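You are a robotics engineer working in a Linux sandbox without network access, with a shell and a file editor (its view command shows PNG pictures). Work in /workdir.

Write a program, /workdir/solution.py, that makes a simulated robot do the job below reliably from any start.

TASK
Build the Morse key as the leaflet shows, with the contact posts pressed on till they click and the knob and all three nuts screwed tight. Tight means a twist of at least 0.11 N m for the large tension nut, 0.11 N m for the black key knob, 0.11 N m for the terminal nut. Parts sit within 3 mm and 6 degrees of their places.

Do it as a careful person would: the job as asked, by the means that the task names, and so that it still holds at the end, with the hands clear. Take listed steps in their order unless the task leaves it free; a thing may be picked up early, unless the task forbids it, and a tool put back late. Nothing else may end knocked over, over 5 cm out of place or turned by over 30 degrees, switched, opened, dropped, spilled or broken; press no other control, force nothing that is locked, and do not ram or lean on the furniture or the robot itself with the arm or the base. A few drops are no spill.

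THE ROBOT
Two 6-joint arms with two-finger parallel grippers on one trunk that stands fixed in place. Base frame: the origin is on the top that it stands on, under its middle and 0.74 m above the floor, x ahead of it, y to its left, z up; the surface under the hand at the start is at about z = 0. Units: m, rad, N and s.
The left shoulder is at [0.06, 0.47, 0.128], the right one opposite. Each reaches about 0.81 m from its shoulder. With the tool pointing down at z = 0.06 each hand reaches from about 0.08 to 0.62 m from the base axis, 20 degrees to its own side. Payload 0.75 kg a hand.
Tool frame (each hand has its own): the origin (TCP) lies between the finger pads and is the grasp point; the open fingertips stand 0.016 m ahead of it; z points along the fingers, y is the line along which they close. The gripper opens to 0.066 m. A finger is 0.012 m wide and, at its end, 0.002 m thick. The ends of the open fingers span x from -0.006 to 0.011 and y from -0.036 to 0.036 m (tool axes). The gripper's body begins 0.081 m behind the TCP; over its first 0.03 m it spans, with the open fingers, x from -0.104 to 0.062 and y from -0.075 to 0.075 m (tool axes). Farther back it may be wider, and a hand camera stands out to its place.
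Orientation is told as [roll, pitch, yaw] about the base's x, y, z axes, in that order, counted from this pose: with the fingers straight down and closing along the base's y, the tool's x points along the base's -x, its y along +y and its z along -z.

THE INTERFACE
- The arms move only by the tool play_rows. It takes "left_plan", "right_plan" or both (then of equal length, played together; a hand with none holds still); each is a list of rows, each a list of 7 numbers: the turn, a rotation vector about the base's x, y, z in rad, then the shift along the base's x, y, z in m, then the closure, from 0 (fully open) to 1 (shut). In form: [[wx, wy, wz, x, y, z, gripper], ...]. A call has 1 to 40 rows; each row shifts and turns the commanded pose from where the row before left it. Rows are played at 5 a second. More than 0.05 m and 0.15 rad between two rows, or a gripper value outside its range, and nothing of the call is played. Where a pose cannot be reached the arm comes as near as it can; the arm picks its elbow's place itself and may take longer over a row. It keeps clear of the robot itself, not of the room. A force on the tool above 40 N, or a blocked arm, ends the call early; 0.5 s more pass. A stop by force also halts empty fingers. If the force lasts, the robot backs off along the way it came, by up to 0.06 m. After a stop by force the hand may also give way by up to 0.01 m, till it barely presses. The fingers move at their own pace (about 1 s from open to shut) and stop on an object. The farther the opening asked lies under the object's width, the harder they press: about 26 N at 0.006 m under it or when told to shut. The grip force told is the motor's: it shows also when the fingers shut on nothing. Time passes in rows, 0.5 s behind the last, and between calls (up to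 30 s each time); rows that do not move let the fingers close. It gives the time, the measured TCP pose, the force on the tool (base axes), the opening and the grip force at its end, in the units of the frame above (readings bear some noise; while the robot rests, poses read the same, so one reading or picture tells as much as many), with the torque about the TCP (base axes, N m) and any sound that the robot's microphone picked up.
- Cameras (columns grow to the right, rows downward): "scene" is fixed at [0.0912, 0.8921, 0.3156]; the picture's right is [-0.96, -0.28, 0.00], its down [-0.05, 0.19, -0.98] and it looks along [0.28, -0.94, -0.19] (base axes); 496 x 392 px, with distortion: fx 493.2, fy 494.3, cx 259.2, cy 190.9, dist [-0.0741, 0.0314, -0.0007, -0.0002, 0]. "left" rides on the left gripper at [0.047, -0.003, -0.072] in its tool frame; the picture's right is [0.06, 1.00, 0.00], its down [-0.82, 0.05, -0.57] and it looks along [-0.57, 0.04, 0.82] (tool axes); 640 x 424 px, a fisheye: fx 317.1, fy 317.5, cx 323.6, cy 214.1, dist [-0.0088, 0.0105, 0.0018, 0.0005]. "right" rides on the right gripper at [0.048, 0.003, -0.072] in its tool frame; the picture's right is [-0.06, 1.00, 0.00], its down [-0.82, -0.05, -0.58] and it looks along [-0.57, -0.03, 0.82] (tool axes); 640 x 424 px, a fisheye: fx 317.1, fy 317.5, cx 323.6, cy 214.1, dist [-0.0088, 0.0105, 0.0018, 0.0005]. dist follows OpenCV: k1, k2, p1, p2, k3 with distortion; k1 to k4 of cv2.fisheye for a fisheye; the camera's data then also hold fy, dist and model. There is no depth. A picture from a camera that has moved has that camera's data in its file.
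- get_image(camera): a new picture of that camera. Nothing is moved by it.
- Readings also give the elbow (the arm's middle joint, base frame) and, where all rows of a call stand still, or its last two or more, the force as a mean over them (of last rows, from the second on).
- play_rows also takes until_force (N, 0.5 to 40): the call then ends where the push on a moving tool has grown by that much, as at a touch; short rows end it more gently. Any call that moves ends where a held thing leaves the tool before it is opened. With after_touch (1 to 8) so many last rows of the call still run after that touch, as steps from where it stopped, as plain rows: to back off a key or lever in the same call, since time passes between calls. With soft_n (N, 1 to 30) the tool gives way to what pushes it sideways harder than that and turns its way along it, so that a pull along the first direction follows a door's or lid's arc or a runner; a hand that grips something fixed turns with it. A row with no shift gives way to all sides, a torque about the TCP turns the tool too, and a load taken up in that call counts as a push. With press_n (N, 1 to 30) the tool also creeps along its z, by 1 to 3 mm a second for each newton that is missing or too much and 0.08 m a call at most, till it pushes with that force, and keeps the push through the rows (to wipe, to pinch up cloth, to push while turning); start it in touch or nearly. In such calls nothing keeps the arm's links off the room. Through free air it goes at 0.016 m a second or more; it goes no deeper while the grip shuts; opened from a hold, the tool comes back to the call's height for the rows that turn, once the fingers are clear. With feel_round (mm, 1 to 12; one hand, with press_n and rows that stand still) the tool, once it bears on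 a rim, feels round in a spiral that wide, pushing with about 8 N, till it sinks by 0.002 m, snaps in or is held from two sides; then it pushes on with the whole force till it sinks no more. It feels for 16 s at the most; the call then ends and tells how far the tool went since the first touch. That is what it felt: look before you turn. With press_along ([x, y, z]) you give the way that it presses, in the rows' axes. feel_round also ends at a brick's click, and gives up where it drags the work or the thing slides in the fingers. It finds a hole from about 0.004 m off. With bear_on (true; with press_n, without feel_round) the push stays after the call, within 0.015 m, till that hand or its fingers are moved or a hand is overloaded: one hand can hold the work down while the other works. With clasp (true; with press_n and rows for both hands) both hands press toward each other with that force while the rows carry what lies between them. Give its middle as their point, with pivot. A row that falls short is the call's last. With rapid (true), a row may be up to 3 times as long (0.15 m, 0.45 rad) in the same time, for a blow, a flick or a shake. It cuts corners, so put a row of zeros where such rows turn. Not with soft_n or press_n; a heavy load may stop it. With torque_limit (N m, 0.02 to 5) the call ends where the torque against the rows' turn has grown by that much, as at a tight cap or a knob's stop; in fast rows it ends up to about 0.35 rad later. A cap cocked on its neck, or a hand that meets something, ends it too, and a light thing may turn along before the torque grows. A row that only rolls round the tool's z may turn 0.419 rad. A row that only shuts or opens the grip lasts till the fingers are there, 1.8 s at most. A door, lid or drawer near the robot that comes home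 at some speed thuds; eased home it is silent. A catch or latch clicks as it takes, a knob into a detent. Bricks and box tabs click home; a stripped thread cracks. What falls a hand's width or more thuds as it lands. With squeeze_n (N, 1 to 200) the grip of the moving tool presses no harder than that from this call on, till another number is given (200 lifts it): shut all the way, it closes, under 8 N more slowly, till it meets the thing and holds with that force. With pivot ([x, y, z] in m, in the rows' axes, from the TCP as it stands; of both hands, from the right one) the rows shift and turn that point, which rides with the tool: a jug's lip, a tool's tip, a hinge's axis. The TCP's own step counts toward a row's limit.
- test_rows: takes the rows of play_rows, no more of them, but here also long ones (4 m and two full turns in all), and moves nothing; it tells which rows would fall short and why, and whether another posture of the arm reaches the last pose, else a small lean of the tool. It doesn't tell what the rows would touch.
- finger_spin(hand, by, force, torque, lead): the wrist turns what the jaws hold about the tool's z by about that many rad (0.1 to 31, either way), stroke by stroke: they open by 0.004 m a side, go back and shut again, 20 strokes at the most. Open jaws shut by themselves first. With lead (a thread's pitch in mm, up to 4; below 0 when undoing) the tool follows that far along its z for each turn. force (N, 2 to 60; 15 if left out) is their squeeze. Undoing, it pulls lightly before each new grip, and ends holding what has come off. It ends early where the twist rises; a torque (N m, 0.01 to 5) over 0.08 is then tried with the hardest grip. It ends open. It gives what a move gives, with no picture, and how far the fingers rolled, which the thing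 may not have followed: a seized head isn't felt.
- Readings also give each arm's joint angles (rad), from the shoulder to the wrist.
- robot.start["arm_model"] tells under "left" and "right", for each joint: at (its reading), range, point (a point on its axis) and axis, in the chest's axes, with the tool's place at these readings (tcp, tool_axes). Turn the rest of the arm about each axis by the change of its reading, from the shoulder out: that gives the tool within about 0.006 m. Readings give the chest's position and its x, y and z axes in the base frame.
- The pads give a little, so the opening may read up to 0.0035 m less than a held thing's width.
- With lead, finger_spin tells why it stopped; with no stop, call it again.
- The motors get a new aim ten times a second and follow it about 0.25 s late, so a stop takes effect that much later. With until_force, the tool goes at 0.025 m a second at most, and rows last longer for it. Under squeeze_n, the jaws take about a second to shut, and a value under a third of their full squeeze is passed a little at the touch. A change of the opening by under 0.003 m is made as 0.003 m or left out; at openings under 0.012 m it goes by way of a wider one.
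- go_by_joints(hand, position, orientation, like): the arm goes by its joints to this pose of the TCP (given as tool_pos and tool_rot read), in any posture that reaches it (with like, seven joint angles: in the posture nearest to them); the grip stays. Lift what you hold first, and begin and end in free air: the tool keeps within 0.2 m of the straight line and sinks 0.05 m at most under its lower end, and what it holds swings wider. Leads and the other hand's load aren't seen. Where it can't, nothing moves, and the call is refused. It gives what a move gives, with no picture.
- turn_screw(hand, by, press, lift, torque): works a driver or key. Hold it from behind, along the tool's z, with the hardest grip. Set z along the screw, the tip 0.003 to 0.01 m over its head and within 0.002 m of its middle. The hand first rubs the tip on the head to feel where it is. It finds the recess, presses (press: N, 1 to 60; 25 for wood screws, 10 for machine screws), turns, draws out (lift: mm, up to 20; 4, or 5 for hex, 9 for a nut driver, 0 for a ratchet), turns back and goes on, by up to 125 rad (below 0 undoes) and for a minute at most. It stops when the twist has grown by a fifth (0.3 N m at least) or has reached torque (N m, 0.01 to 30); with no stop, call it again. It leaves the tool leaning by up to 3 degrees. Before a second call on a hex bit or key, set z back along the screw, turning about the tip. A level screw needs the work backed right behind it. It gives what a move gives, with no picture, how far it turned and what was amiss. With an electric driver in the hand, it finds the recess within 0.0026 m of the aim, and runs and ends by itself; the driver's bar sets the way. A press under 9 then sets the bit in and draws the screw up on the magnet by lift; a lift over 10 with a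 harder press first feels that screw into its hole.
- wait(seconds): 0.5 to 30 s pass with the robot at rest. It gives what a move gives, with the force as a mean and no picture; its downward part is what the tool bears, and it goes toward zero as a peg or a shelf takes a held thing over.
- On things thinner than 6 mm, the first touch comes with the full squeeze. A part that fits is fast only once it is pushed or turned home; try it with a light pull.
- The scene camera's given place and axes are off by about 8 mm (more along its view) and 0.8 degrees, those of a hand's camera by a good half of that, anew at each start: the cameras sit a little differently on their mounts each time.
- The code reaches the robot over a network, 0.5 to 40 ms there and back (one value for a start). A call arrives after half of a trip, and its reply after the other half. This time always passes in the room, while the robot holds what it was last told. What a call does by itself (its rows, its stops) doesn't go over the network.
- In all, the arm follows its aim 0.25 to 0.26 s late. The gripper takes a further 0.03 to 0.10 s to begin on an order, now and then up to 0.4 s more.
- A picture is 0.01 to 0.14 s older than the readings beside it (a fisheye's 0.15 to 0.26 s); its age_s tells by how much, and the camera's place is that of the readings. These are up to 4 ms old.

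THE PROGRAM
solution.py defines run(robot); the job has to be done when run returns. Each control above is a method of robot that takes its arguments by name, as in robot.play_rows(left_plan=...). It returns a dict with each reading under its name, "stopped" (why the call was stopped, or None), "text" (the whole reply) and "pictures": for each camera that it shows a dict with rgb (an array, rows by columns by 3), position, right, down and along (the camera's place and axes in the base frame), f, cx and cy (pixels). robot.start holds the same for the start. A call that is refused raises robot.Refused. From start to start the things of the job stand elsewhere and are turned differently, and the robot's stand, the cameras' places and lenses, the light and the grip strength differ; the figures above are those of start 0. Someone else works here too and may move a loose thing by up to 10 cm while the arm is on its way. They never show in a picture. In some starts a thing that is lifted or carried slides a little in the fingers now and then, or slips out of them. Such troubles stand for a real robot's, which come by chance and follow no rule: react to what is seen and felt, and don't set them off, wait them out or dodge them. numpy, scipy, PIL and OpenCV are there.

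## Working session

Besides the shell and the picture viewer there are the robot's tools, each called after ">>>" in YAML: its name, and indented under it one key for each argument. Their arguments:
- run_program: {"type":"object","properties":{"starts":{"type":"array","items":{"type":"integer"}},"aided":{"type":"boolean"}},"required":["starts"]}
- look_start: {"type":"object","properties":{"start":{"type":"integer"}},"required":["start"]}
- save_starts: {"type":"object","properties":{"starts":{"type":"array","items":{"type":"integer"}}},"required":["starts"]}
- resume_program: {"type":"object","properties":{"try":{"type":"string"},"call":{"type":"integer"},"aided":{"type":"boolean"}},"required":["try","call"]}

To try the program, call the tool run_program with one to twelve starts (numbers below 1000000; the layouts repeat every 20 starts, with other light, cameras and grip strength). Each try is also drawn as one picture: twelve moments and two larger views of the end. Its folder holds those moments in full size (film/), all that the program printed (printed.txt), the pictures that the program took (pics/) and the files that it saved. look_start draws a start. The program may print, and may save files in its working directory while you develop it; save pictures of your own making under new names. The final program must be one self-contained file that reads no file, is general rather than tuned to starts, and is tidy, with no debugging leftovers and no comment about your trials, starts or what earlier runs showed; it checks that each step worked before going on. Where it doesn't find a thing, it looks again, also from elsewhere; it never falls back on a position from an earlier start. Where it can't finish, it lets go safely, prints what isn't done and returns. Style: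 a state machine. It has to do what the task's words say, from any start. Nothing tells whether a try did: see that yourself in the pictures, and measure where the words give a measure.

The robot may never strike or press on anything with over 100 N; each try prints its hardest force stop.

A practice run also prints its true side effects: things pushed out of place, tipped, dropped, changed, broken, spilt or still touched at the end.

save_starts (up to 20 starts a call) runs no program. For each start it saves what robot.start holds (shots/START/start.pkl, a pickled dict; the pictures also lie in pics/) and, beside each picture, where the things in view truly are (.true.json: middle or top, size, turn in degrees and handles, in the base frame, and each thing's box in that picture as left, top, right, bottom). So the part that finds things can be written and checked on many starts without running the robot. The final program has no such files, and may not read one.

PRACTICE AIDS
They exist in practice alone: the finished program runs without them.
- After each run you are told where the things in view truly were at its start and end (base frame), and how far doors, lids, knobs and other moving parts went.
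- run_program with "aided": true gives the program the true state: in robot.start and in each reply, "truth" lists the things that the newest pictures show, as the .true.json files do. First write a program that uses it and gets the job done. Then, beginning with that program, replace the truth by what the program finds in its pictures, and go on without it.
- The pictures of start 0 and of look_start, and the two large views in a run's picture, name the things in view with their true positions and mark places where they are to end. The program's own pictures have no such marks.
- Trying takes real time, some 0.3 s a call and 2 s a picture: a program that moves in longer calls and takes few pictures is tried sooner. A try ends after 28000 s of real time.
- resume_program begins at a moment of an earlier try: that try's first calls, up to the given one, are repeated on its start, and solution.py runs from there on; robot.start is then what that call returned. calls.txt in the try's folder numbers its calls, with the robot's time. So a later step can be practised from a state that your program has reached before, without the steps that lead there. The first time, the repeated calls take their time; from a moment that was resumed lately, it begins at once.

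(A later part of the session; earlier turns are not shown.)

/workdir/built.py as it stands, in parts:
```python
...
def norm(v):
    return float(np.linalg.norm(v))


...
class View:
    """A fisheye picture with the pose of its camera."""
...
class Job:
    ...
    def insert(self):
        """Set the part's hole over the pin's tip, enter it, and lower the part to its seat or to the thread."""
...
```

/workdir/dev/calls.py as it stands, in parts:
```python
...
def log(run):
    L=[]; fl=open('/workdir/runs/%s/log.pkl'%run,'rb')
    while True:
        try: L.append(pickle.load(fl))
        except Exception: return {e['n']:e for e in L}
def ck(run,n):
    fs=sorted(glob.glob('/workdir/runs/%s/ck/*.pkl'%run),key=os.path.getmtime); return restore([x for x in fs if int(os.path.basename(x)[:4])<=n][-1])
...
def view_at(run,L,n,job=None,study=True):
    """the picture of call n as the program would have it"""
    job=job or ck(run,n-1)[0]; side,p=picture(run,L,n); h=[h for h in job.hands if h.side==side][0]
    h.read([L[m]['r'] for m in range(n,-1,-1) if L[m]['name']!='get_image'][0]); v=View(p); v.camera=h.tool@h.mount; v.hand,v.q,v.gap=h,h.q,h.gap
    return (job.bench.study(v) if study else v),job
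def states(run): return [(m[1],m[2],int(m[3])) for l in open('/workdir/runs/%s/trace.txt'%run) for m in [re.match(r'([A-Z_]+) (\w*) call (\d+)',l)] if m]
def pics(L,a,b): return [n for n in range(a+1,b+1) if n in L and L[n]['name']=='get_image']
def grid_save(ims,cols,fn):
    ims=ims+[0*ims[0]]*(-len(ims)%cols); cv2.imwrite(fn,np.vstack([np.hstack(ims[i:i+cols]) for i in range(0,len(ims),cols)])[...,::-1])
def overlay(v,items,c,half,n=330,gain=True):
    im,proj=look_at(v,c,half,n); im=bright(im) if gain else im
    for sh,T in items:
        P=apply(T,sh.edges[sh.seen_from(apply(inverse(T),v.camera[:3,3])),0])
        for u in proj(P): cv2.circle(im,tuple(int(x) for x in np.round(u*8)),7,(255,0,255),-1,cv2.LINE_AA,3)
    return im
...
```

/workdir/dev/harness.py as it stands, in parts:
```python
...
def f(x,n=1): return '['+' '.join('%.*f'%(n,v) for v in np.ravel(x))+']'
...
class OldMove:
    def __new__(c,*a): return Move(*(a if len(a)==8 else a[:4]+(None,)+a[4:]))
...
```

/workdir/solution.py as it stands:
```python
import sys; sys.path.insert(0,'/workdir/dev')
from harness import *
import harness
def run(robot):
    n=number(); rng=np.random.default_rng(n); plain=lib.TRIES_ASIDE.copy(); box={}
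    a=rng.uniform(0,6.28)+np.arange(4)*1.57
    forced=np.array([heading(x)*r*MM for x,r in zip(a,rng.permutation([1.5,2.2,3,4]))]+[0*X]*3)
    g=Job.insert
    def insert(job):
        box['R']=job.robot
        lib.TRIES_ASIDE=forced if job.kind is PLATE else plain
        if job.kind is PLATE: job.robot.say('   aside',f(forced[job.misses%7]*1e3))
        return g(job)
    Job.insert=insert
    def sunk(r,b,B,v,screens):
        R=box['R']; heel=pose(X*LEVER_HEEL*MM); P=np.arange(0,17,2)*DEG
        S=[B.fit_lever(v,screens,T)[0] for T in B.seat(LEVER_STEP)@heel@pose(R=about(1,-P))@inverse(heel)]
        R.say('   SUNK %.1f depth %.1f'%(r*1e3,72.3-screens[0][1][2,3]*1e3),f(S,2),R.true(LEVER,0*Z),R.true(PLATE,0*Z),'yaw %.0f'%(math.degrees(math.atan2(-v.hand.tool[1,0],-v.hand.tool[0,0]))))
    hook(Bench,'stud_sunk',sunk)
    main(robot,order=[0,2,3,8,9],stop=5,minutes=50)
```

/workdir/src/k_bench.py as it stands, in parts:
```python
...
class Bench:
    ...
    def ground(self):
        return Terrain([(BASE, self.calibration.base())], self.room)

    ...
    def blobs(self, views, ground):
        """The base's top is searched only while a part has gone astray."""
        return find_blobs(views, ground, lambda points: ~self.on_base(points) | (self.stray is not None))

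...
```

>>> run_program:
  starts: [123,52,59,67,70,53,60,41,44,55,56,49]
  aided: true

```text
start 123: the program ran to its end; ended at 378 s after 248 calls; force stops 0; side effects: none; picture: runs/035_start123/film.png
truly, at the start (base frame, m): brass bearing cradle middle [0.494, -0.047, 0.027], turned 51.0 degrees; coil spring middle [0.344, -0.171, 0.02], turned 153.0 degrees; brass key lever middle [0.362, -0.245, 0.03], turned -90.0 degrees; white bush middle [0.465, 0.181, 0.014], turned -20.0 degrees; brown finger plate middle [0.43, -0.31, 0.02], turned -90.0 degrees; green collar middle [0.47, 0.241, 0.007], turned 1.0 degrees; red collar middle [0.269, -0.235, 0.015], turned -69.0 degrees; contact post middle [0.486, -0.099, 0.017], turned 67.0 degrees; contact post middle [0.489, -0.189, 0.017], turned -121.0 degrees; large tension nut middle [0.38, -0.175, 0.017], turned -90.0 degrees; black key knob middle [0.34, -0.31, 0.024], turned -90.0 degrees; terminal nut middle [0.301, 0.073, 0.017], turned -54.0 degrees; terminal nut middle [0.236, -0.015, 0.017], turned 100.0 degrees; morse key base middle [0.37, -0.07, 0.043], turned -90.0 degrees; beige job board middle [0.37, -0.07, 0.012], turned -90.0 degrees; duster middle [0.352, 0.401, 0.018], its own corners [[0.282, 0.376, 0.001], [0.23, 0.428, 0.007], [0.5, 0.406, 0.001], [0.378, 0.286, 0.001]], 28% lying open
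truly, at the end (base frame, m): brass bearing cradle middle [0.384, -0.07, 0.045], turned -90.0 degrees; coil spring middle [0.355, -0.071, 0.038], turned 131.0 degrees; brass key lever middle [0.362, -0.071, 0.06], turned -90.0 degrees; white bush middle [0.465, 0.181, 0.014], turned -20.0 degrees; brown finger plate middle [0.3, -0.071, 0.06], turned -107.0 degrees; green collar middle [0.47, 0.241, 0.007], turned 1.0 degrees; red collar middle [0.269, -0.235, 0.015], turned -69.0 degrees; contact post middle [0.328, -0.07, 0.038], turned -111.0 degrees; contact post middle [0.489, -0.189, 0.017], turned -121.0 degrees; large tension nut middle [0.38, -0.175, 0.017], turned -90.0 degrees; black key knob middle [0.34, -0.31, 0.024], turned -90.0 degrees; terminal nut middle [0.301, 0.073, 0.017], turned -54.0 degrees; terminal nut middle [0.236, -0.015, 0.017], turned 100.0 degrees; morse key base middle [0.37, -0.07, 0.043], turned -90.0 degrees; beige job board middle [0.37, -0.07, 0.012], turned -90.0 degrees; duster middle [0.352, 0.401, 0.018], its own corners [[0.282, 0.376, 0.001], [0.23, 0.428, 0.007], [0.5, 0.406, 0.001], [0.378, 0.286, 0.001]], 28% lying open
halt done 5 CHOOSE sim 378 real 935 cpu 61 mem 211

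start 52: the program ran to its end; ended at 460 s after 293 calls; force stops 0; side effects: none; picture: runs/035_start52/film.png
truly, at the start (base frame, m): brass bearing cradle middle [0.494, 0.026, 0.027], turned -177.0 degrees; coil spring middle [0.335, 0.413, 0.006], turned -6.0 degrees; brass key lever middle [0.362, -0.095, 0.03], turned -90.0 degrees; white bush middle [0.321, 0.286, 0.014], turned 126.0 degrees; brown finger plate middle [0.43, -0.16, 0.02], turned -90.0 degrees; green collar middle [0.422, 0.392, 0.007], turned 139.0 degrees; red collar middle [0.271, -0.064, 0.015], turned -4.0 degrees; contact post middle [0.407, 0.192, 0.017], turned 0.0 degrees; contact post middle [0.446, 0.155, 0.017], turned -43.0 degrees; large tension nut middle [0.502, -0.166, 0.017], turned -90.0 degrees; black key knob middle [0.534, -0.237, 0.014], turned 7.0 degrees; terminal nut middle [0.286, 0.276, 0.017], turned -160.0 degrees; terminal nut middle [0.232, 0.269, 0.017], turned 165.0 degrees; morse key base middle [0.37, 0.08, 0.043], turned -90.0 degrees; beige job board middle [0.37, 0.08, 0.012], turned -90.0 degrees; morse key leaflet middle [0.635, 0.08, 0.133], turned -90.0 degrees
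truly, at the end (base frame, m): brass bearing cradle middle [0.384, 0.08, 0.045], turned -90.0 degrees; coil spring middle [0.355, 0.08, 0.038], turned 100.0 degrees; brass key lever middle [0.362, 0.081, 0.06], turned -90.0 degrees; white bush middle [0.321, 0.286, 0.014], turned 126.0 degrees; brown finger plate middle [0.3, 0.08, 0.06], turned -105.0 degrees; red collar middle [0.271, -0.064, 0.015], turned -4.0 degrees; contact post middle [0.407, 0.192, 0.017], turned 0.0 degrees; contact post middle [0.328, 0.08, 0.038], turned 69.0 degrees; large tension nut middle [0.502, -0.166, 0.017], turned -90.0 degrees; black key knob middle [0.534, -0.237, 0.014], turned 7.0 degrees; terminal nut middle [0.286, 0.276, 0.017], turned -160.0 degrees; terminal nut middle [0.232, 0.269, 0.017], turned 165.0 degrees; morse key base middle [0.37, 0.08, 0.043], turned -90.0 degrees; beige job board middle [0.37, 0.08, 0.012], turned -90.0 degrees; duster middle [0.352, 0.551, 0.018], its own corners [[0.282, 0.526, 0.001], [0.23, 0.578, 0.007], [0.5, 0.557, 0.001], [0.378, 0.436, 0.001]], 28% lying open; morse key leaflet middle [0.635, 0.08, 0.133], turned -90.0 degrees
Setback: the coil spring slid in the fingers.
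Setback: the brown finger plate did not go onto its pin.
Setback: the brown finger plate did not go onto its pin.
halt done 5 CHOOSE sim 460 real 1058 cpu 65 mem 211

start 59: the program ran to its end; ended at 473 s after 280 calls; force stops 0; side effects: none; picture: runs/035_start59/film.png
truly, at the start (base frame, m): brass bearing cradle middle [0.42, 0.206, 0.027], turned -108.0 degrees; coil spring middle [0.209, 0.074, 0.02], turned 115.0 degrees; brass key lever middle [0.286, -0.1, 0.022], turned -46.0 degrees; white bush middle [0.196, 0.244, 0.014], turned 82.0 degrees; brown finger plate middle [0.38, -0.21, 0.02], turned -90.0 degrees; green collar middle [0.233, 0.293, 0.015], turned -118.0 degrees; red collar middle [0.248, -0.284, 0.007], turned -19.0 degrees; contact post middle [0.381, -0.044, 0.017], turned 113.0 degrees; contact post middle [0.339, 0.114, 0.017], turned 177.0 degrees; large tension nut middle [0.212, -0.006, 0.017], turned 10.0 degrees; black key knob middle [0.435, -0.252, 0.024], turned 179.0 degrees; terminal nut middle [0.304, 0.168, 0.017], turned 148.0 degrees; terminal nut middle [0.319, 0.266, 0.017], turned 92.0 degrees; morse key base middle [0.32, 0.03, 0.043], turned -90.0 degrees; beige job board middle [0.32, 0.03, 0.012], turned -90.0 degrees; duster middle [0.302, 0.501, 0.018], its own corners [[0.232, 0.476, 0.001], [0.18, 0.528, 0.007], [0.45, 0.507, 0.001], [0.328, 0.386, 0.001]], 28% lying open
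truly, at the end (base frame, m): brass bearing cradle middle [0.334, 0.03, 0.045], turned 90.0 degrees; coil spring middle [0.307, 0.028, 0.038], turned 174.0 degrees; brass key lever middle [0.312, 0.031, 0.06], turned -91.0 degrees; white bush middle [0.196, 0.244, 0.014], turned 82.0 degrees; brown finger plate middle [0.25, 0.032, 0.06], turned -136.0 degrees; green collar middle [0.233, 0.293, 0.015], turned -118.0 degrees; red collar middle [0.248, -0.284, 0.007], turned -19.0 degrees; contact post middle [0.278, 0.029, 0.038], turned 68.0 degrees; contact post middle [0.339, 0.114, 0.017], turned 177.0 degrees; large tension nut middle [0.212, -0.006, 0.017], turned 10.0 degrees; black key knob middle [0.435, -0.252, 0.024], turned 179.0 degrees; terminal nut middle [0.304, 0.168, 0.017], turned 148.0 degrees; terminal nut middle [0.319, 0.266, 0.017], turned 92.0 degrees; morse key base middle [0.32, 0.03, 0.043], turned -90.0 degrees; beige job board middle [0.32, 0.03, 0.012], turned -90.0 degrees; duster middle [0.302, 0.501, 0.018], its own corners [[0.232, 0.476, 0.001], [0.18, 0.528, 0.007], [0.45, 0.507, 0.001], [0.328, 0.386, 0.001]], 28% lying open
Setback: the brass bearing cradle was not found.
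Setback: the brown finger plate did not go onto its pin.
Setback: the brown finger plate did not go onto its pin.
halt done 5 CHOOSE sim 473 real 1095 cpu 94 mem 211

start 67: the program ran to its end; ended at 321 s after 206 calls; force stops 0; side effects: none; picture: runs/035_start67/film.png
truly, at the start (base frame, m): brass bearing cradle middle [0.476, 0.083, 0.027], turned 95.0 degrees; coil spring middle [0.252, -0.008, 0.02], turned 149.0 degrees; brass key lever middle [0.362, -0.145, 0.03], turned -90.0 degrees; white bush middle [0.295, 0.31, 0.014], turned 143.0 degrees; brown finger plate middle [0.43, -0.21, 0.02], turned -90.0 degrees; green collar middle [0.251, 0.277, 0.015], turned 86.0 degrees; red collar middle [0.251, -0.177, 0.015], turned 123.0 degrees; contact post middle [0.425, 0.203, 0.017], turned -40.0 degrees; contact post middle [0.504, -0.075, 0.017], turned -152.0 degrees; large tension nut middle [0.433, -0.265, 0.017], turned -128.0 degrees; black key knob middle [0.368, -0.207, 0.024], turned 177.0 degrees; terminal nut middle [0.353, 0.25, 0.017], turned -165.0 degrees; terminal nut middle [0.374, 0.285, 0.017], turned -4.0 degrees; morse key base middle [0.37, 0.03, 0.043], turned -90.0 degrees; beige job board middle [0.37, 0.03, 0.012], turned -90.0 degrees; morse key leaflet middle [0.643, 0.026, 0.133], turned -88.0 degrees
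truly, at the end (base frame, m): brass bearing cradle middle [0.384, 0.03, 0.045], turned 90.0 degrees; coil spring middle [0.356, 0.03, 0.038], turned 179.0 degrees; brass key lever middle [0.362, 0.031, 0.06], turned -92.0 degrees; white bush middle [0.295, 0.31, 0.014], turned 143.0 degrees; brown finger plate middle [0.3, 0.034, 0.06], turned -129.0 degrees; green collar middle [0.251, 0.277, 0.015], turned 86.0 degrees; red collar middle [0.251, -0.177, 0.015], turned 123.0 degrees; contact post middle [0.328, 0.031, 0.038], turned -113.0 degrees; contact post middle [0.504, -0.074, 0.017], turned -152.0 degrees; large tension nut middle [0.433, -0.265, 0.017], turned -128.0 degrees; black key knob middle [0.368, -0.207, 0.024], turned 177.0 degrees; terminal nut middle [0.353, 0.25, 0.017], turned -165.0 degrees; terminal nut middle [0.374, 0.285, 0.017], turned -4.0 degrees; morse key base middle [0.37, 0.031, 0.043], turned -90.0 degrees; beige job board middle [0.37, 0.03, 0.012], turned -90.0 degrees; duster middle [0.352, 0.501, 0.018], its own corners [[0.282, 0.476, 0.001], [0.23, 0.528, 0.007], [0.5, 0.507, 0.001], [0.378, 0.386, 0.001]], 28% lying open
halt done 5 CHOOSE sim 321 real 866 cpu 72 mem 210

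start 70: the program ran to its end; ended at 608 s after 372 calls; force stops 0; side effects: none; picture: runs/035_start70/film.png
truly, at the start (base frame, m): brass bearing cradle middle [0.396, 0.216, 0.027], turned -90.0 degrees; coil spring middle [0.252, 0.148, 0.02], turned -53.0 degrees; brass key lever middle [0.469, -0.28, 0.02], turned 55.0 degrees; white bush middle [0.257, 0.084, 0.014], turned -96.0 degrees; brown finger plate middle [0.43, -0.21, 0.02], turned -90.0 degrees; green collar middle [0.356, 0.112, 0.015], turned -123.0 degrees; red collar middle [0.218, -0.039, 0.007], turned 90.0 degrees; contact post middle [0.473, -0.089, 0.017], turned 134.0 degrees; contact post middle [0.474, 0.041, 0.017], turned 58.0 degrees; large tension nut middle [0.35, -0.086, 0.017], turned -117.0 degrees; black key knob middle [0.359, -0.212, 0.024], turned 120.0 degrees; terminal nut middle [0.345, 0.186, 0.017], turned 108.0 degrees; terminal nut middle [0.305, 0.309, 0.017], turned 71.0 degrees; morse key base middle [0.37, 0.03, 0.043], turned -90.0 degrees; beige job board middle [0.37, 0.03, 0.012], turned -90.0 degrees; duster middle [0.352, 0.501, 0.018], its own corners [[0.282, 0.476, 0.001], [0.23, 0.528, 0.007], [0.5, 0.507, 0.001], [0.378, 0.386, 0.001]], 28% lying open
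truly, at the end (base frame, m): brass bearing cradle middle [0.384, 0.03, 0.045], turned -89.0 degrees; coil spring middle [0.357, 0.03, 0.038], turned -73.0 degrees; brass key lever middle [0.362, 0.03, 0.06], turned -89.0 degrees; white bush middle [0.257, 0.084, 0.014], turned -96.0 degrees; brown finger plate middle [0.3, 0.029, 0.06], turned -120.0 degrees; green collar middle [0.356, 0.112, 0.015], turned -123.0 degrees; red collar middle [0.218, -0.039, 0.007], turned 90.0 degrees; contact post middle [0.328, 0.03, 0.038], turned 69.0 degrees; large tension nut middle [0.35, -0.086, 0.017], turned -117.0 degrees; black key knob middle [0.359, -0.212, 0.024], turned 120.0 degrees; terminal nut middle [0.345, 0.186, 0.017], turned 108.0 degrees; terminal nut middle [0.305, 0.309, 0.017], turned 71.0 degrees; morse key base middle [0.37, 0.03, 0.043], turned -90.0 degrees; beige job board middle [0.37, 0.03, 0.012], turned -90.0 degrees; duster middle [0.352, 0.501, 0.018], its own corners [[0.282, 0.476, 0.001], [0.23, 0.528, 0.007], [0.5, 0.507, 0.001], [0.378, 0.386, 0.001]], 28% lying open; morse key leaflet middle [0.634, 0.088, 0.133], turned -93.0 degrees
Setback: the contact post did not click.
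Setback: the coil spring slid in the fingers.
Setback: the coil spring slid in the fingers.
Setback: the coil spring does not sit down on its seat.
Setback: the coil spring could not be gripped.
Setback: the coil spring was not found.
Setback: the coil spring was not seen on its pin.
Setback: the brown finger plate did not go onto its pin.
Setback: the brown finger plate did not go onto its pin.
halt done 5 CHOOSE sim 608 real 1292 cpu 90 mem 210

start 53: the program ran to its end; ended at 326 s after 206 calls; force stops 0; side effects: none; picture: runs/035_start53/film.png
truly, at the start (base frame, m): brass bearing cradle middle [0.372, 0.209, 0.027], turned -11.0 degrees; coil spring middle [0.293, -0.055, 0.02], turned -20.0 degrees; brass key lever middle [0.285, -0.104, 0.022], turned 87.0 degrees; white bush middle [0.315, 0.278, 0.014], turned 141.0 degrees; brown finger plate middle [0.38, -0.21, 0.02], turned -90.0 degrees; green collar middle [0.205, 0.194, 0.015], turned 173.0 degrees; red collar middle [0.17, -0.072, 0.005], turned 35.0 degrees; contact post middle [0.368, -0.045, 0.017], turned -56.0 degrees; contact post middle [0.472, 0.176, 0.01], turned -4.0 degrees; large tension nut middle [0.283, -0.23, 0.017], turned 85.0 degrees; black key knob middle [0.445, -0.231, 0.024], turned 156.0 degrees; terminal nut middle [0.191, 0.054, 0.017], turned 176.0 degrees; terminal nut middle [0.218, 0.095, 0.017], turned 69.0 degrees; morse key base middle [0.32, 0.03, 0.043], turned -90.0 degrees; beige job board middle [0.32, 0.03, 0.012], turned -90.0 degrees; morse key leaflet middle [0.592, 0.05, 0.133], turned -90.0 degrees
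truly, at the end (base frame, m): brass bearing cradle middle [0.334, 0.03, 0.045], turned 90.0 degrees; coil spring middle [0.305, 0.03, 0.038], turned 30.0 degrees; brass key lever middle [0.313, 0.03, 0.06], turned -90.0 degrees; white bush middle [0.315, 0.278, 0.014], turned 141.0 degrees; brown finger plate middle [0.251, 0.03, 0.06], turned -132.0 degrees; green collar middle [0.205, 0.194, 0.015], turned 173.0 degrees; red collar middle [0.17, -0.072, 0.005], turned 35.0 degrees; contact post middle [0.278, 0.03, 0.038], turned -115.0 degrees; contact post middle [0.472, 0.176, 0.01], turned -4.0 degrees; large tension nut middle [0.283, -0.23, 0.017], turned 85.0 degrees; black key knob middle [0.445, -0.231, 0.024], turned 156.0 degrees; terminal nut middle [0.191, 0.054, 0.017], turned 176.0 degrees; terminal nut middle [0.218, 0.095, 0.017], turned 69.0 degrees; morse key base middle [0.32, 0.03, 0.043], turned -90.0 degrees; beige job board middle [0.32, 0.03, 0.012], turned -90.0 degrees; duster middle [0.302, 0.501, 0.018], its own corners [[0.232, 0.476, 0.001], [0.18, 0.528, 0.007], [0.45, 0.507, 0.001], [0.328, 0.386, 0.001]], 28% lying open
halt done 5 CHOOSE sim 326 real 835 cpu 59 mem 210

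start 60: the program ran to its end; ended at 361 s after 229 calls; force stops 0; side effects: none; picture: runs/035_start60/film.png
truly, at the start (base frame, m): brass bearing cradle middle [0.495, 0.172, 0.027], turned -175.0 degrees; coil spring middle [0.444, 0.303, 0.02], turned -106.0 degrees; brass key lever middle [0.475, -0.275, 0.021], turned -14.0 degrees; white bush middle [0.288, 0.225, 0.014], turned -96.0 degrees; brown finger plate middle [0.43, -0.21, 0.02], turned -90.0 degrees; green collar middle [0.325, 0.31, 0.015], turned 23.0 degrees; red collar middle [0.254, -0.087, 0.015], turned -18.0 degrees; contact post middle [0.407, 0.203, 0.017], turned -119.0 degrees; contact post middle [0.533, -0.01, 0.007], turned -57.0 degrees; large tension nut middle [0.342, 0.116, 0.017], turned -87.0 degrees; black key knob middle [0.346, -0.111, 0.024], turned 8.0 degrees; terminal nut middle [0.254, 0.148, 0.017], turned 58.0 degrees; terminal nut middle [0.286, 0.304, 0.017], turned 135.0 degrees; morse key base middle [0.37, 0.03, 0.043], turned -90.0 degrees; beige job board middle [0.37, 0.03, 0.012], turned -90.0 degrees; duster middle [0.352, 0.501, 0.018], its own corners [[0.282, 0.476, 0.001], [0.23, 0.528, 0.007], [0.5, 0.507, 0.001], [0.378, 0.386, 0.001]], 28% lying open
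truly, at the end (base frame, m): brass bearing cradle middle [0.384, 0.031, 0.045], turned -90.0 degrees; coil spring middle [0.355, 0.031, 0.038], turned -91.0 degrees; brass key lever middle [0.363, 0.031, 0.06], turned -90.0 degrees; white bush middle [0.288, 0.225, 0.014], turned -96.0 degrees; brown finger plate middle [0.301, 0.031, 0.06], turned -133.0 degrees; green collar middle [0.325, 0.31, 0.015], turned 23.0 degrees; red collar middle [0.254, -0.087, 0.015], turned -18.0 degrees; contact post middle [0.437, 0.158, 0.017], turned -152.0 degrees; contact post middle [0.328, 0.03, 0.038], turned 82.0 degrees; large tension nut middle [0.342, 0.116, 0.017], turned -87.0 degrees; black key knob middle [0.346, -0.111, 0.024], turned 8.0 degrees; terminal nut middle [0.254, 0.148, 0.017], turned 58.0 degrees; terminal nut middle [0.286, 0.304, 0.017], turned 135.0 degrees; morse key base middle [0.37, 0.03, 0.043], turned -90.0 degrees; beige job board middle [0.37, 0.03, 0.012], turned -90.0 degrees; duster middle [0.352, 0.501, 0.018], its own corners [[0.282, 0.476, 0.001], [0.23, 0.528, 0.007], [0.5, 0.507, 0.001], [0.378, 0.386, 0.001]], 28% lying open
Setback: the brown finger plate did not go onto its pin.
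halt done 5 CHOOSE sim 361 real 839 cpu 54 mem 210

start 41: the program ran to its end; ended at 344 s after 235 calls; force stops 0; side effects: none; picture: runs/035_start41/film.png
truly, at the start (base frame, m): brass bearing cradle middle [0.438, 0.136, 0.027], turned 74.0 degrees; coil spring middle [0.297, -0.236, 0.02], turned 11.0 degrees; brass key lever middle [0.388, -0.361, 0.022], turned -32.0 degrees; white bush middle [0.165, -0.109, 0.007], turned 104.0 degrees; brown finger plate middle [0.38, -0.31, 0.02], turned -90.0 degrees; green collar middle [0.398, 0.213, 0.015], turned -169.0 degrees; red collar middle [0.199, -0.28, 0.015], turned -31.0 degrees; contact post middle [0.433, -0.002, 0.017], turned -95.0 degrees; contact post middle [0.472, 0.018, 0.007], turned -135.0 degrees; large tension nut middle [0.292, -0.185, 0.017], turned 28.0 degrees; black key knob middle [0.29, -0.31, 0.024], turned -90.0 degrees; terminal nut middle [0.193, -0.031, 0.017], turned -147.0 degrees; terminal nut middle [0.217, 0.188, 0.017], turned 117.0 degrees; morse key base middle [0.32, -0.07, 0.043], turned -90.0 degrees; beige job board middle [0.32, -0.07, 0.012], turned -90.0 degrees; morse key leaflet middle [0.589, -0.074, 0.133], turned -90.0 degrees
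truly, at the end (base frame, m): brass bearing cradle middle [0.334, -0.07, 0.045], turned -90.0 degrees; coil spring middle [0.306, -0.071, 0.038], turned -17.0 degrees; brass key lever middle [0.312, -0.07, 0.06], turned -91.0 degrees; white bush middle [0.165, -0.109, 0.007], turned 104.0 degrees; brown finger plate middle [0.249, -0.069, 0.06], turned -120.0 degrees; green collar middle [0.398, 0.213, 0.015], turned -169.0 degrees; red collar middle [0.199, -0.28, 0.015], turned -31.0 degrees; contact post middle [0.277, -0.071, 0.038], turned 87.0 degrees; contact post middle [0.472, 0.018, 0.007], turned -135.0 degrees; large tension nut middle [0.292, -0.185, 0.017], turned 28.0 degrees; black key knob middle [0.29, -0.31, 0.024], turned -90.0 degrees; terminal nut middle [0.193, -0.031, 0.017], turned -147.0 degrees; terminal nut middle [0.217, 0.188, 0.017], turned 117.0 degrees; morse key base middle [0.319, -0.071, 0.043], turned -90.0 degrees; beige job board middle [0.32, -0.07, 0.012], turned -90.0 degrees; duster middle [0.302, 0.401, 0.018], its own corners [[0.232, 0.376, 0.001], [0.18, 0.428, 0.007], [0.45, 0.406, 0.001], [0.328, 0.286, 0.001]], 28% lying open
halt done 5 CHOOSE sim 344 real 898 cpu 65 mem 210

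start 44: the program ran to its end; ended at 371 s after 241 calls; force stops 0; side effects: none; picture: runs/035_start44/film.png
truly, at the start (base frame, m): brass bearing cradle middle [0.455, 0.136, 0.027], turned -73.0 degrees; coil spring middle [0.297, 0.201, 0.02], turned -179.0 degrees; brass key lever middle [0.468, -0.303, 0.025], turned 163.0 degrees; white bush middle [0.334, 0.175, 0.014], turned -54.0 degrees; brown finger plate middle [0.43, -0.31, 0.02], turned -90.0 degrees; green collar middle [0.373, 0.203, 0.015], turned -178.0 degrees; red collar middle [0.302, -0.275, 0.015], turned 127.0 degrees; contact post middle [0.483, -0.032, 0.017], turned 148.0 degrees; contact post middle [0.485, -0.201, 0.017], turned 66.0 degrees; large tension nut middle [0.24, 0.049, 0.017], turned -166.0 degrees; black key knob middle [0.363, -0.211, 0.024], turned -165.0 degrees; terminal nut middle [0.249, -0.099, 0.017], turned 55.0 degrees; terminal nut middle [0.198, -0.032, 0.007], turned 124.0 degrees; morse key base middle [0.37, -0.07, 0.043], turned -90.0 degrees; beige job board middle [0.37, -0.07, 0.012], turned -90.0 degrees; duster middle [0.352, 0.401, 0.018], its own corners [[0.282, 0.376, 0.001], [0.23, 0.428, 0.007], [0.5, 0.407, 0.001], [0.378, 0.286, 0.001]], 28% lying open
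truly, at the end (base frame, m): brass bearing cradle middle [0.384, -0.07, 0.045], turned 90.0 degrees; coil spring middle [0.356, -0.069, 0.038], turned 132.0 degrees; brass key lever middle [0.362, -0.07, 0.06], turned -91.0 degrees; white bush middle [0.262, 0.17, 0.014], turned -48.0 degrees; brown finger plate middle [0.3, -0.068, 0.06], turned -120.0 degrees; green collar middle [0.373, 0.203, 0.015], turned -178.0 degrees; red collar middle [0.302, -0.275, 0.015], turned 127.0 degrees; contact post middle [0.483, -0.032, 0.017], turned 148.0 degrees; contact post middle [0.328, -0.07, 0.038], turned 92.0 degrees; large tension nut middle [0.24, 0.049, 0.017], turned -166.0 degrees; black key knob middle [0.363, -0.211, 0.024], turned -165.0 degrees; terminal nut middle [0.249, -0.099, 0.017], turned 55.0 degrees; terminal nut middle [0.198, -0.032, 0.007], turned 124.0 degrees; morse key base middle [0.37, -0.07, 0.043], turned -90.0 degrees; beige job board middle [0.37, -0.07, 0.012], turned -90.0 degrees; duster middle [0.352, 0.401, 0.018], its own corners [[0.282, 0.376, 0.001], [0.23, 0.428, 0.007], [0.5, 0.407, 0.001], [0.378, 0.286, 0.001]], 28% lying open
halt done 5 CHOOSE sim 371 real 877 cpu 48 mem 210

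start 55: the program ran to its end; ended at 410 s after 249 calls; force stops 0; side effects: none; picture: runs/035_start55/film.png
truly, at the start (base frame, m): brass bearing cradle middle [0.367, 0.133, 0.027], turned 29.0 degrees; coil spring middle [0.204, 0.075, 0.02], turned -48.0 degrees; brass key lever middle [0.312, -0.245, 0.03], turned -90.0 degrees; white bush middle [0.257, 0.209, 0.014], turned 107.0 degrees; brown finger plate middle [0.38, -0.31, 0.02], turned -90.0 degrees; green collar middle [0.309, 0.191, 0.015], turned 50.0 degrees; red collar middle [0.207, -0.214, 0.015], turned 59.0 degrees; contact post middle [0.436, -0.154, 0.017], turned 126.0 degrees; contact post middle [0.452, -0.068, 0.017], turned 159.0 degrees; large tension nut middle [0.267, -0.186, 0.017], turned 33.0 degrees; black key knob middle [0.44, -0.344, 0.024], turned 23.0 degrees; terminal nut middle [0.209, 0.156, 0.017], turned -118.0 degrees; terminal nut middle [0.377, 0.256, 0.007], turned -68.0 degrees; morse key base middle [0.32, -0.07, 0.043], turned -90.0 degrees; beige job board middle [0.32, -0.07, 0.012], turned -90.0 degrees; morse key leaflet middle [0.601, -0.101, 0.133], turned -90.0 degrees
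truly, at the end (base frame, m): brass bearing cradle middle [0.334, -0.07, 0.045], turned -89.0 degrees; coil spring middle [0.306, -0.071, 0.038], turned -23.0 degrees; brass key lever middle [0.312, -0.07, 0.06], turned -91.0 degrees; white bush middle [0.257, 0.209, 0.014], turned 107.0 degrees; brown finger plate middle [0.249, -0.069, 0.06], turned -121.0 degrees; green collar middle [0.309, 0.191, 0.015], turned 50.0 degrees; red collar middle [0.207, -0.214, 0.015], turned 59.0 degrees; contact post middle [0.278, -0.07, 0.038], turned -67.0 degrees; contact post middle [0.452, -0.068, 0.017], turned 159.0 degrees; large tension nut middle [0.267, -0.186, 0.017], turned 33.0 degrees; black key knob middle [0.44, -0.344, 0.024], turned 23.0 degrees; terminal nut middle [0.209, 0.156, 0.017], turned -118.0 degrees; terminal nut middle [0.377, 0.256, 0.007], turned -68.0 degrees; morse key base middle [0.32, -0.07, 0.043], turned -90.0 degrees; beige job board middle [0.32, -0.07, 0.012], turned -90.0 degrees; duster middle [0.302, 0.401, 0.018], its own corners [[0.232, 0.376, 0.001], [0.18, 0.428, 0.007], [0.45, 0.406, 0.001], [0.328, 0.286, 0.001]], 28% lying open
Setback: the coil spring was not found.
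Setback: the brown finger plate did not go onto its pin.
halt done 5 CHOOSE sim 410 real 988 cpu 94 mem 210

start 56: the program ran to its end; ended at 310 s after 192 calls; force stops 0; side effects: none; picture: runs/035_start56/film.png
truly, at the start (base frame, m): brass bearing cradle middle [0.452, -0.155, 0.027], turned -88.0 degrees; coil spring middle [0.31, -0.219, 0.02], turned 166.0 degrees; brass key lever middle [0.271, -0.35, 0.022], turned 161.0 degrees; white bush middle [0.407, 0.211, 0.014], turned -114.0 degrees; brown finger plate middle [0.38, -0.31, 0.02], turned -90.0 degrees; green collar middle [0.223, 0.07, 0.015], turned 34.0 degrees; red collar middle [0.158, -0.264, 0.005], turned -177.0 degrees; contact post middle [0.443, -0.09, 0.017], turned 115.0 degrees; contact post middle [0.444, -0.252, 0.017], turned -178.0 degrees; large tension nut middle [0.317, 0.036, 0.017], turned 34.0 degrees; black key knob middle [0.447, -0.299, 0.024], turned 65.0 degrees; terminal nut middle [0.254, 0.189, 0.017], turned -26.0 degrees; terminal nut middle [0.259, 0.074, 0.017], turned -135.0 degrees; morse key base middle [0.32, -0.07, 0.043], turned -90.0 degrees; beige job board middle [0.32, -0.07, 0.012], turned -90.0 degrees; morse key leaflet middle [0.592, -0.168, 0.133], turned -89.0 degrees
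truly, at the end (base frame, m): brass bearing cradle middle [0.334, -0.07, 0.045], turned 90.0 degrees; coil spring middle [0.306, -0.07, 0.038], turned 132.0 degrees; brass key lever middle [0.312, -0.071, 0.06], turned -90.0 degrees; white bush middle [0.407, 0.211, 0.014], turned -114.0 degrees; brown finger plate middle [0.25, -0.071, 0.06], turned -118.0 degrees; green collar middle [0.223, 0.07, 0.015], turned 34.0 degrees; red collar middle [0.158, -0.264, 0.005], turned -177.0 degrees; contact post middle [0.443, -0.09, 0.017], turned 115.0 degrees; contact post middle [0.278, -0.07, 0.038], turned -81.0 degrees; large tension nut middle [0.317, 0.036, 0.017], turned 34.0 degrees; black key knob middle [0.447, -0.299, 0.024], turned 65.0 degrees; terminal nut middle [0.254, 0.189, 0.017], turned -26.0 degrees; terminal nut middle [0.259, 0.074, 0.017], turned -135.0 degrees; morse key base middle [0.32, -0.07, 0.043], turned -90.0 degrees; beige job board middle [0.32, -0.07, 0.012], turned -90.0 degrees; duster middle [0.302, 0.401, 0.018], its own corners [[0.232, 0.376, 0.001], [0.18, 0.428, 0.007], [0.45, 0.406, 0.001], [0.328, 0.286, 0.001]], 28% lying open
halt done 5 CHOOSE sim 310 real 844 cpu 70 mem 210

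start 49: the program ran to its end; ended at 1097 s after 538 calls; force stops 0; side effects: none; picture: runs/035_start49/film.png
truly, at the start (base frame, m): brass bearing cradle middle [0.433, 0.095, 0.027], turned 84.0 degrees; coil spring middle [0.352, 0.012, 0.02], turned 6.0 degrees; brass key lever middle [0.366, -0.249, 0.022], turned 110.0 degrees; white bush middle [0.445, 0.197, 0.004], turned -160.0 degrees; brown finger plate middle [0.43, -0.36, 0.02], turned -90.0 degrees; green collar middle [0.238, 0.104, 0.015], turned -153.0 degrees; red collar middle [0.247, -0.269, 0.015], turned -64.0 degrees; contact post middle [0.5, -0.194, 0.017], turned 162.0 degrees; contact post middle [0.497, -0.012, 0.017], turned -86.0 degrees; large tension nut middle [0.244, -0.126, 0.017], turned 74.0 degrees; black key knob middle [0.448, -0.411, 0.024], turned 115.0 degrees; terminal nut middle [0.491, 0.128, 0.017], turned -140.0 degrees; terminal nut middle [0.237, -0.017, 0.017], turned 73.0 degrees; morse key base middle [0.37, -0.12, 0.043], turned -90.0 degrees; beige job board middle [0.37, -0.12, 0.012], turned -90.0 degrees; duster middle [0.352, 0.351, 0.018], its own corners [[0.282, 0.326, 0.001], [0.23, 0.378, 0.007], [0.5, 0.357, 0.001], [0.378, 0.236, 0.001]], 28% lying open
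truly, at the end (base frame, m): brass bearing cradle middle [0.384, -0.12, 0.045], turned -90.0 degrees; coil spring middle [0.355, -0.12, 0.038], turned -48.0 degrees; brass key lever middle [0.362, -0.12, 0.06], turned -90.0 degrees; white bush middle [0.445, 0.197, 0.004], turned -160.0 degrees; brown finger plate middle [0.315, -0.103, 0.046], turned -143.0 degrees; green collar middle [0.238, 0.104, 0.015], turned -153.0 degrees; red collar middle [0.247, -0.269, 0.015], turned -64.0 degrees; contact post middle [0.328, -0.12, 0.038], turned -95.0 degrees; contact post middle [0.42, -0.008, 0.017], turned -160.0 degrees; large tension nut middle [0.244, -0.126, 0.017], turned 74.0 degrees; black key knob middle [0.448, -0.411, 0.024], turned 115.0 degrees; terminal nut middle [0.491, 0.128, 0.017], turned -140.0 degrees; terminal nut middle [0.237, -0.017, 0.017], turned 73.0 degrees; duster middle [0.352, 0.351, 0.018], its own corners [[0.282, 0.326, 0.001], [0.23, 0.378, 0.007], [0.5, 0.357, 0.001], [0.378, 0.236, 0.001]], 28% lying open; morse key base middle [0.37, -0.12, 0.043], turned -90.0 degrees; beige job board middle [0.37, -0.12, 0.012], turned -90.0 degrees
Setback: the contact post was not where it had been seen.
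Setback: the brown finger plate was not seen on its pin.
Setback: the brown finger plate was not found.
Setback: the brown finger plate was not seen on its pin.
Setback: the brown finger plate was not found.
Setback: the brown finger plate was not seen on its pin.
Setback: the brown finger plate was not found.
Setback: the brown finger plate was not seen on its pin.
Setback: the brown finger plate was not found.
Setback: the brown finger plate was not seen on its pin.
Setback: the brown finger plate was not found.
Setback: the brown finger plate was not seen on its pin.
Setback: the brown finger plate was not found.
Setback: the brown finger plate was not seen on its pin.
Setback: the brown finger plate was not found.
Setback: the brown finger plate was not seen on its pin.
Setback: the brown finger plate was not found.
Setback: the brown finger plate was not seen on its pin.
Setback: the brown finger plate was not found.
Setback: the brown finger plate was not seen on its pin.
Setback: the brown finger plate was not found.
Setback: the brown finger plate was not seen on its pin.
Not done: brown finger plate, contact post, red collar, green collar, terminal nut, terminal nut, white bush, large tension nut, black key knob (the brown finger plate was not seen on its pin).
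end done 4 END sim 1096 real 2045 cpu 327 mem 210
```

```bash
cd /workdir; cp tmp/solution_029.py solution.py; for f in runs/035_*/trace.txt; do echo "== $f"; awk '/^INSERT plate/{p=1} /^SURVEY/{if(p)exit} p' $f | grep -E 'aside|SUNK|dip|lower|stir|sight|SETB' | sed 's/ F \[.*//; s/-0\.0/0/g'| cut -c1-170; done
```

```text
== runs/035_start123/trace.txt
   aside [-0.9 -2.0 0.0]
   dip 1 [-1.1 1.1 0.3 -0.5 0.6 0.7]
   SUNK 0.0 depth 3.1 [0.69 0.68 0.56 0.56 0.56 0.46 0.44 0.44 0.44] true [-8 -1 60] t2 y-89 true [-69 -2 72] t7 y-110 yaw 0
   lower 1 [0.2 -0.1 0.3 -0.1 1.6 2.6]
   sight 0.78 [-0.2 -0.3 0 -0.3 0.0 0.0] [-69.4 -0.7 59.9] t1 d160 true [-70 -1 60] t0 y-107
== runs/035_start41/trace.txt
   aside [1.4 -0.4 0.0]
   dip 1 [0 -0.1 0 0.1 0.4 0.2]
   SUNK 0.0 depth 3.7 [0.77 0.76 0.61 0.61 0.58 0.51 0.44 0.43 0.40] true [-8 0 60] t0 y-90 true [-71 0 71] t2 y-120 yaw -1
   lower 1 [0.1 -0.1 0.1 0.7 1.6 1.2]
   sight 0.71 [-0.3 0 0 -0.6 -0.1 -0.2] [-69.5 0.0 60.1] t0 d75 true [-71 1 60] t0 y-120
== runs/035_start44/trace.txt
   aside [1.1 1.0 0.0]
   dip 2 [-1.2 0.4 0.1 0.0 0.3 -1.6]
   SUNK 0.9 depth 5.5 [0.67 0.73 0.58 0.57 0.44 0.48 0.46 0.46 0.44] true [-8 0 60] t0 y-91 true [-70 1 69] t6 y-120 yaw 1
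   lower 1 [0.2 0.0 0.1 0.5 0.3 -0.2]
   sight 0.82 [-0.1 -0.2 0 -0.3 0.3 0.2] [-69.0 0.8 60.4] t0 d162 true [-70 2 60] t0 y-120
== runs/035_start49/trace.txt
   aside [-1.4 1.7 0.0]
   dip 2 [-0.9 0.3 0.1 0.2 -0.5 1.1]
   SUNK 0.9 depth 2.8 [0.65 0.69 0.66 0.63 0.58 0.52 0.49 0.51 0.51] true [-8 1 62] t3 y-90 true [-68 2 73] t6 y-138 yaw -1
   lower 1 [0.6 -0.4 -0.1 -0.6 1.2 5.2]
   sight 0.27 [-0.1 1.2 0.2 -0.2 -1.1 8.8] [-69.5 -0.8 68.9] t1 d-5 true [-55 17 46] t59 y-143
   sight 0.15 [-0.3 -0.3 -0.2 -0.2 -0.1 -0.4] [-69.9 -0.3 60.5] t0 d29 true [-55 17 46] t59 y-143
   SETBACK the brown finger plate was not seen on its pin
== runs/035_start52/trace.txt
   aside [-2.2 -2.0 0.0]
   dip 2 [-0.1 1.4 0.4 -1.8 -0.7 1.4]
   SUNK 5.1 depth 3.1 [0.34 0.44 0.47 0.53 0.51 0.57 0.59 0.38 0.36] true [-9 0 66] t10 y-90 true [-69 -2 70] t1 y-105 yaw 31
   SETBACK the brown finger plate did not go onto its pin
   aside [2.7 -3.0 0.0]
   dip 2 [0.3 0.7 0.0 -1.2 -1.0 1.6]
   SUNK 2.6 depth 2.7 [0.40 0.55 0.60 0.64 0.64 0.57 0.55 0.54 0.31] true [-9 0 65] t8 y-90 true [-71 -5 71] t1 y-106 yaw 30
   SETBACK the brown finger plate did not go onto its pin
   aside [1.1 1.0 0.0]
   dip 2 [-0.6 0.8 0.1 0.3 -1.0 -4.5]
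   SUNK 0.0 depth 8.5 [0.49 0.47 0.47 0.36 0.31 0.37 0.36 0.27 0.32] true [-8 0 60] t0 y-89 true [-70 -1 65] t1 y-104 yaw 31
   lower 1 [-0.1 -0.1 -0.1 -0.4 0.8 0.3]
   sight 0.81 [0.0 -0.4 0.0 -0.1 0 -0.1] [-70.0 -0.3 60.7] t0 d-74 true [-70 0 60] t0 y-105
== runs/035_start53/trace.txt
   aside [4.0 0.3 0.0]
   dip 2 [-0.7 0.2 0.1 -0.2 0.4 -1.0]
   SUNK 2.6 depth 4.8 [0.59 0.63 0.71 0.75 0.70 0.63 0.59 0.54 0.44] true [-9 -1 64] t6 y-90 true [-72 0 68] t5 y-128 yaw -1
   lower 1 [0.3 -0.2 -0.2 1.1 1.0 1.1]
   sight 0.71 [-0.1 -0.1 -0.1 -0.4 0.2 0.0] [-68.6 0.4 60.2] t0 d152 true [-69 0 60] t0 y-132
== runs/035_start55/trace.txt
   aside [2.0 -3.5 0.0]
   dip 2 [-0.3 0.5 0.1 -0.6 0 1.9]
   SUNK 0.9 depth 2.2 [0.64 0.68 0.67 0.66 0.59 0.53 0.54 0.52 0.49] true [-9 -1 62] t3 y-90 true [-72 -4 73] t6 y-121 yaw 0
   SETBACK the brown finger plate did not go onto its pin
   aside [1.9 1.1 0.0]
   dip 1 [-0.9 0.4 0.0 0.2 -0.9 -0.9]
   SUNK 0.9 depth 4.9 [0.69 0.73 0.60 0.57 0.46 0.51 0.49 0.49 0.43] true [-8 0 60] t0 y-90 true [-71 0 70] t6 y-121 yaw -0
   lower 1 [-0.1 0.1 0.4 0.3 0 -0.2]
   sight 0.77 [-0.1 -0.3 0 -0.8 0.6 -0.1] [-69.8 1.1 59.8] t0 d180 true [-71 1 60] t0 y-121
== runs/035_start56/trace.txt
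   aside [-0.2 -1.5 0.0]
   dip 2 [-0.9 0.1 0.2 -1.1 1.1 -1.2]
   SUNK 0.9 depth 5.1 [0.64 0.69 0.54 0.52 0.47 0.46 0.46 0.45 0.41] true [-8 -1 60] t0 y-90 true [-70 -2 70] t4 y-119 yaw -0
   lower 1 [0.1 0.2 0.2 -0.9 1.6 -0.2]
   sight 0.70 [-0.5 -0.2 0.0 -0.4 0.1 0.1] [-69.1 -0.6 60.3] t0 d116 true [-70 -1 60] t0 y-118
== runs/035_start59/trace.txt
   aside [-2.6 -1.6 0.0]
   dip 2 [-1.2 0.6 0.2 -0.2 -0.4 1.8]
   SUNK 0.9 depth 2.2 [0.63 0.67 0.63 0.57 0.52 0.46 0.44 0.43 0.45] true [-9 1 62] t3 y-90 true [-67 -2 73] t6 y-136 yaw 0
   SETBACK the brown finger plate did not go onto its pin
   aside [2.1 -3.4 0.0]
   dip 2 [-0.6 0.3 0.1 -0.4 0 3.1]
    stir 0.003 [1.1 -0.1 -2.5]
   SUNK 1.7 depth 3.3 [0.58 0.60 0.65 0.64 0.55 0.50 0.49 0.50 0.47] true [-9 0 63] t5 y-90 true [-71 -4 72] t6 y-136 yaw 1
   SETBACK the brown finger plate did not go onto its pin
   aside [1.3 0.8 0.0]
   dip 1 [-0.3 0.5 0.2 0.2 -0.1 -1.6]
   SUNK 0.9 depth 5.5 [0.62 0.64 0.55 0.54 0.41 0.45 0.42 0.46 0.42] true [-8 1 60] t0 y-90 true [-70 1 70] t6 y-136 yaw 1
   lower 1 [0.0 0.0 -0.3 0.7 0.9 -2.4]
   sight 0.82 [-0.2 -0.5 0.1 -0.2 0.2 0.4] [-69.8 0.2 61.3] t0 d73 true [-70 2 60] t0 y-136
== runs/035_start60/trace.txt
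   aside [-1.3 2.7 0.0]
   dip 2 [-0.6 0.0 0 -1.8 0.1 -0.6]
   SUNK 4.3 depth 4.6 [0.37 0.49 0.45 0.62 0.67 0.75 0.74 0.67 0.59] true [-10 0 68] t12 y-91 true [-70 4 69] t1 y-132 yaw -1
   SETBACK the brown finger plate did not go onto its pin
   aside [-1.3 -0.7 0.0]
   dip 2 [-0.2 0.1 0.3 -2.1 0.8 0.4]
   SUNK 0.0 depth 3.5 [0.73 0.70 0.68 0.58 0.46 0.43 0.41 0.33 0.32] true [-8 1 60] t0 y-89 true [-70 0 67] t1 y-132 yaw -0
   lower 1 [0.5 0.3 0.0 -1.1 1.5 2.2]
   sight 0.81 [-0.1 -0.2 0.2 -0.1 0 0.1] [-68.5 0.6 60.6] t0 d111 true [-69 1 60] t0 y-133
== runs/035_start67/trace.txt
   aside [-1.9 1.1 0.0]
   dip 2 [-0.6 0.4 0.3 -1.3 1.1 2.0]
    stir 0.003 [-0.7 -2.1 -7.3]
   SUNK 0.0 depth 9.2 [0.68 0.64 0.59 0.59 0.46 0.49 0.46 0.47 0.32] true [-8 0 60] t0 y-90 true [-69 1 65] t2 y-128 yaw 0
   lower 1 [0 0.2 0.1 -1.1 1.4 -1.2]
   sight 0.80 [-0.2 -0.5 -0.1 -0.4 0.4 -0.4] [-69.2 3.8 59.8] t1 d150 true [-70 4 60] t0 y-129
== runs/035_start70/trace.txt
   aside [-1.1 1.0 0.0]
   dip 2 [-0.5 0.2 0 -2.1 0.1 0.9]
   SUNK 1.7 depth 3.3 [0.64 0.64 0.74 0.72 0.61 0.56 0.53 0.53 0.41] true [-8 1 63] t5 y-90 true [-70 2 71] t1 y-120 yaw -0
   SETBACK the brown finger plate did not go onto its pin
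   aside [-1.5 -1.6 0.0]
   dip 1 [0.7 0.2 0.1 -1.6 0.5 0.8]
   SUNK 3.4 depth 3.6 [0.40 0.62 0.59 0.63 0.70 0.69 0.60 0.54 0.47] true [-9 1 66] t9 y-91 true [-69 0 70] t1 y-120 yaw -0
   SETBACK the brown finger plate did not go onto its pin
   aside [2.9 -2.7 0.0]
   dip 1 [-0.5 0.1 0 0.4 -0.3 -1.1]
   SUNK 0.0 depth 4.9 [0.72 0.66 0.55 0.53 0.45 0.47 0.47 0.45 0.35] true [-8 0 60] t0 y-88 true [-71 -2 69] t0 y-120 yaw -0
   lower 1 [0.3 -0.1 0.0 0.6 0.7 0.7]
   sight 0.80 [0.0 -0.3 -0.1 -0.5 0.0 0.1] [-70.3 -1.6 60.8] t0 d-51 true [-70 -1 60] t0 y-120
```

```bash
cd /workdir; awk '/^INSERT plate/{p=1} p' runs/035_start49/trace.txt | grep -E '^[A-Z]|stock' | head -8 | cut -c1-200; cat > tmp/b10.py <<'EOF'
import sys; sys.path.insert(0,'/workdir/dev')
from calls import *
run='035_start49'; L=log(run); S=states(run); i=[k for k,s in enumerate(S) if s[0]=='SURVEY' and s[1]=='plate'][0]; a,b=S[i][2],S[i+1][2]
job=ck(run,a)[0]; views=[view_at(run,L,n,job=job)[0] for n in pics(L,a,b)]; B=job.bench; B.stray=PLATE
c=np.array([-55,17,46])*MM
for paint,p in B.blobs(views,B.ground()):
    if paint==BROWN or norm((p.mean(0)-c)[:2])<.04: print(paint,len(p),f(p.mean(0)*1e3))
ims=[]
for v in views:
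    ims.append(overlay(v,[],c,.05,240)); w=View.__new__(View); w.__dict__=dict(v.__dict__); w.rgb=np.dstack([v.paints[BROWN],v.clear*120,v.paints[RED_PAINT]]).astype(np.uint8); ims.append(overlay(w,[],c,.05,240,False))
grid_save(ims,8,'tmp/rev.png')
EOF
python tmp/b10.py
```

```text
INSERT plate call 224 sim 383 real 923 cpu 89
CHECK plate call 235 sim 394 real 948 cpu 90
SURVEY plate call 239 sim 401 real 959 cpu 90
   stock 1 tnut 0.37 [-81 439]; knob 0.86 [81 -294]; tnut 1.16 [-126 -6]; post 0.96 [51 114]; nut 1.04 [124 249]; nut 1.02 [-133 100]; bush 1.09 [75 317]; red 1.17 [-123 -149]; green 1.04 [-133 223]; 
CHECK plate call 264 sim 435 real 1037 cpu 113
SURVEY plate call 269 sim 470 real 1069 cpu 113
   stock 1 tnut 0.35 [-71 439]; knob 0.82 [85 -289]; tnut 1.16 [-126 -5]; nut 1.02 [-135 103]; post 0.86 [50 114]; bush 1.09 [75 317]; red 1.17 [-123 -149]; nut 0.88 [125 248]; green 1.03 [-134 222]; 
CHECK plate call 294 sim 505 real 1148 cpu 138
```

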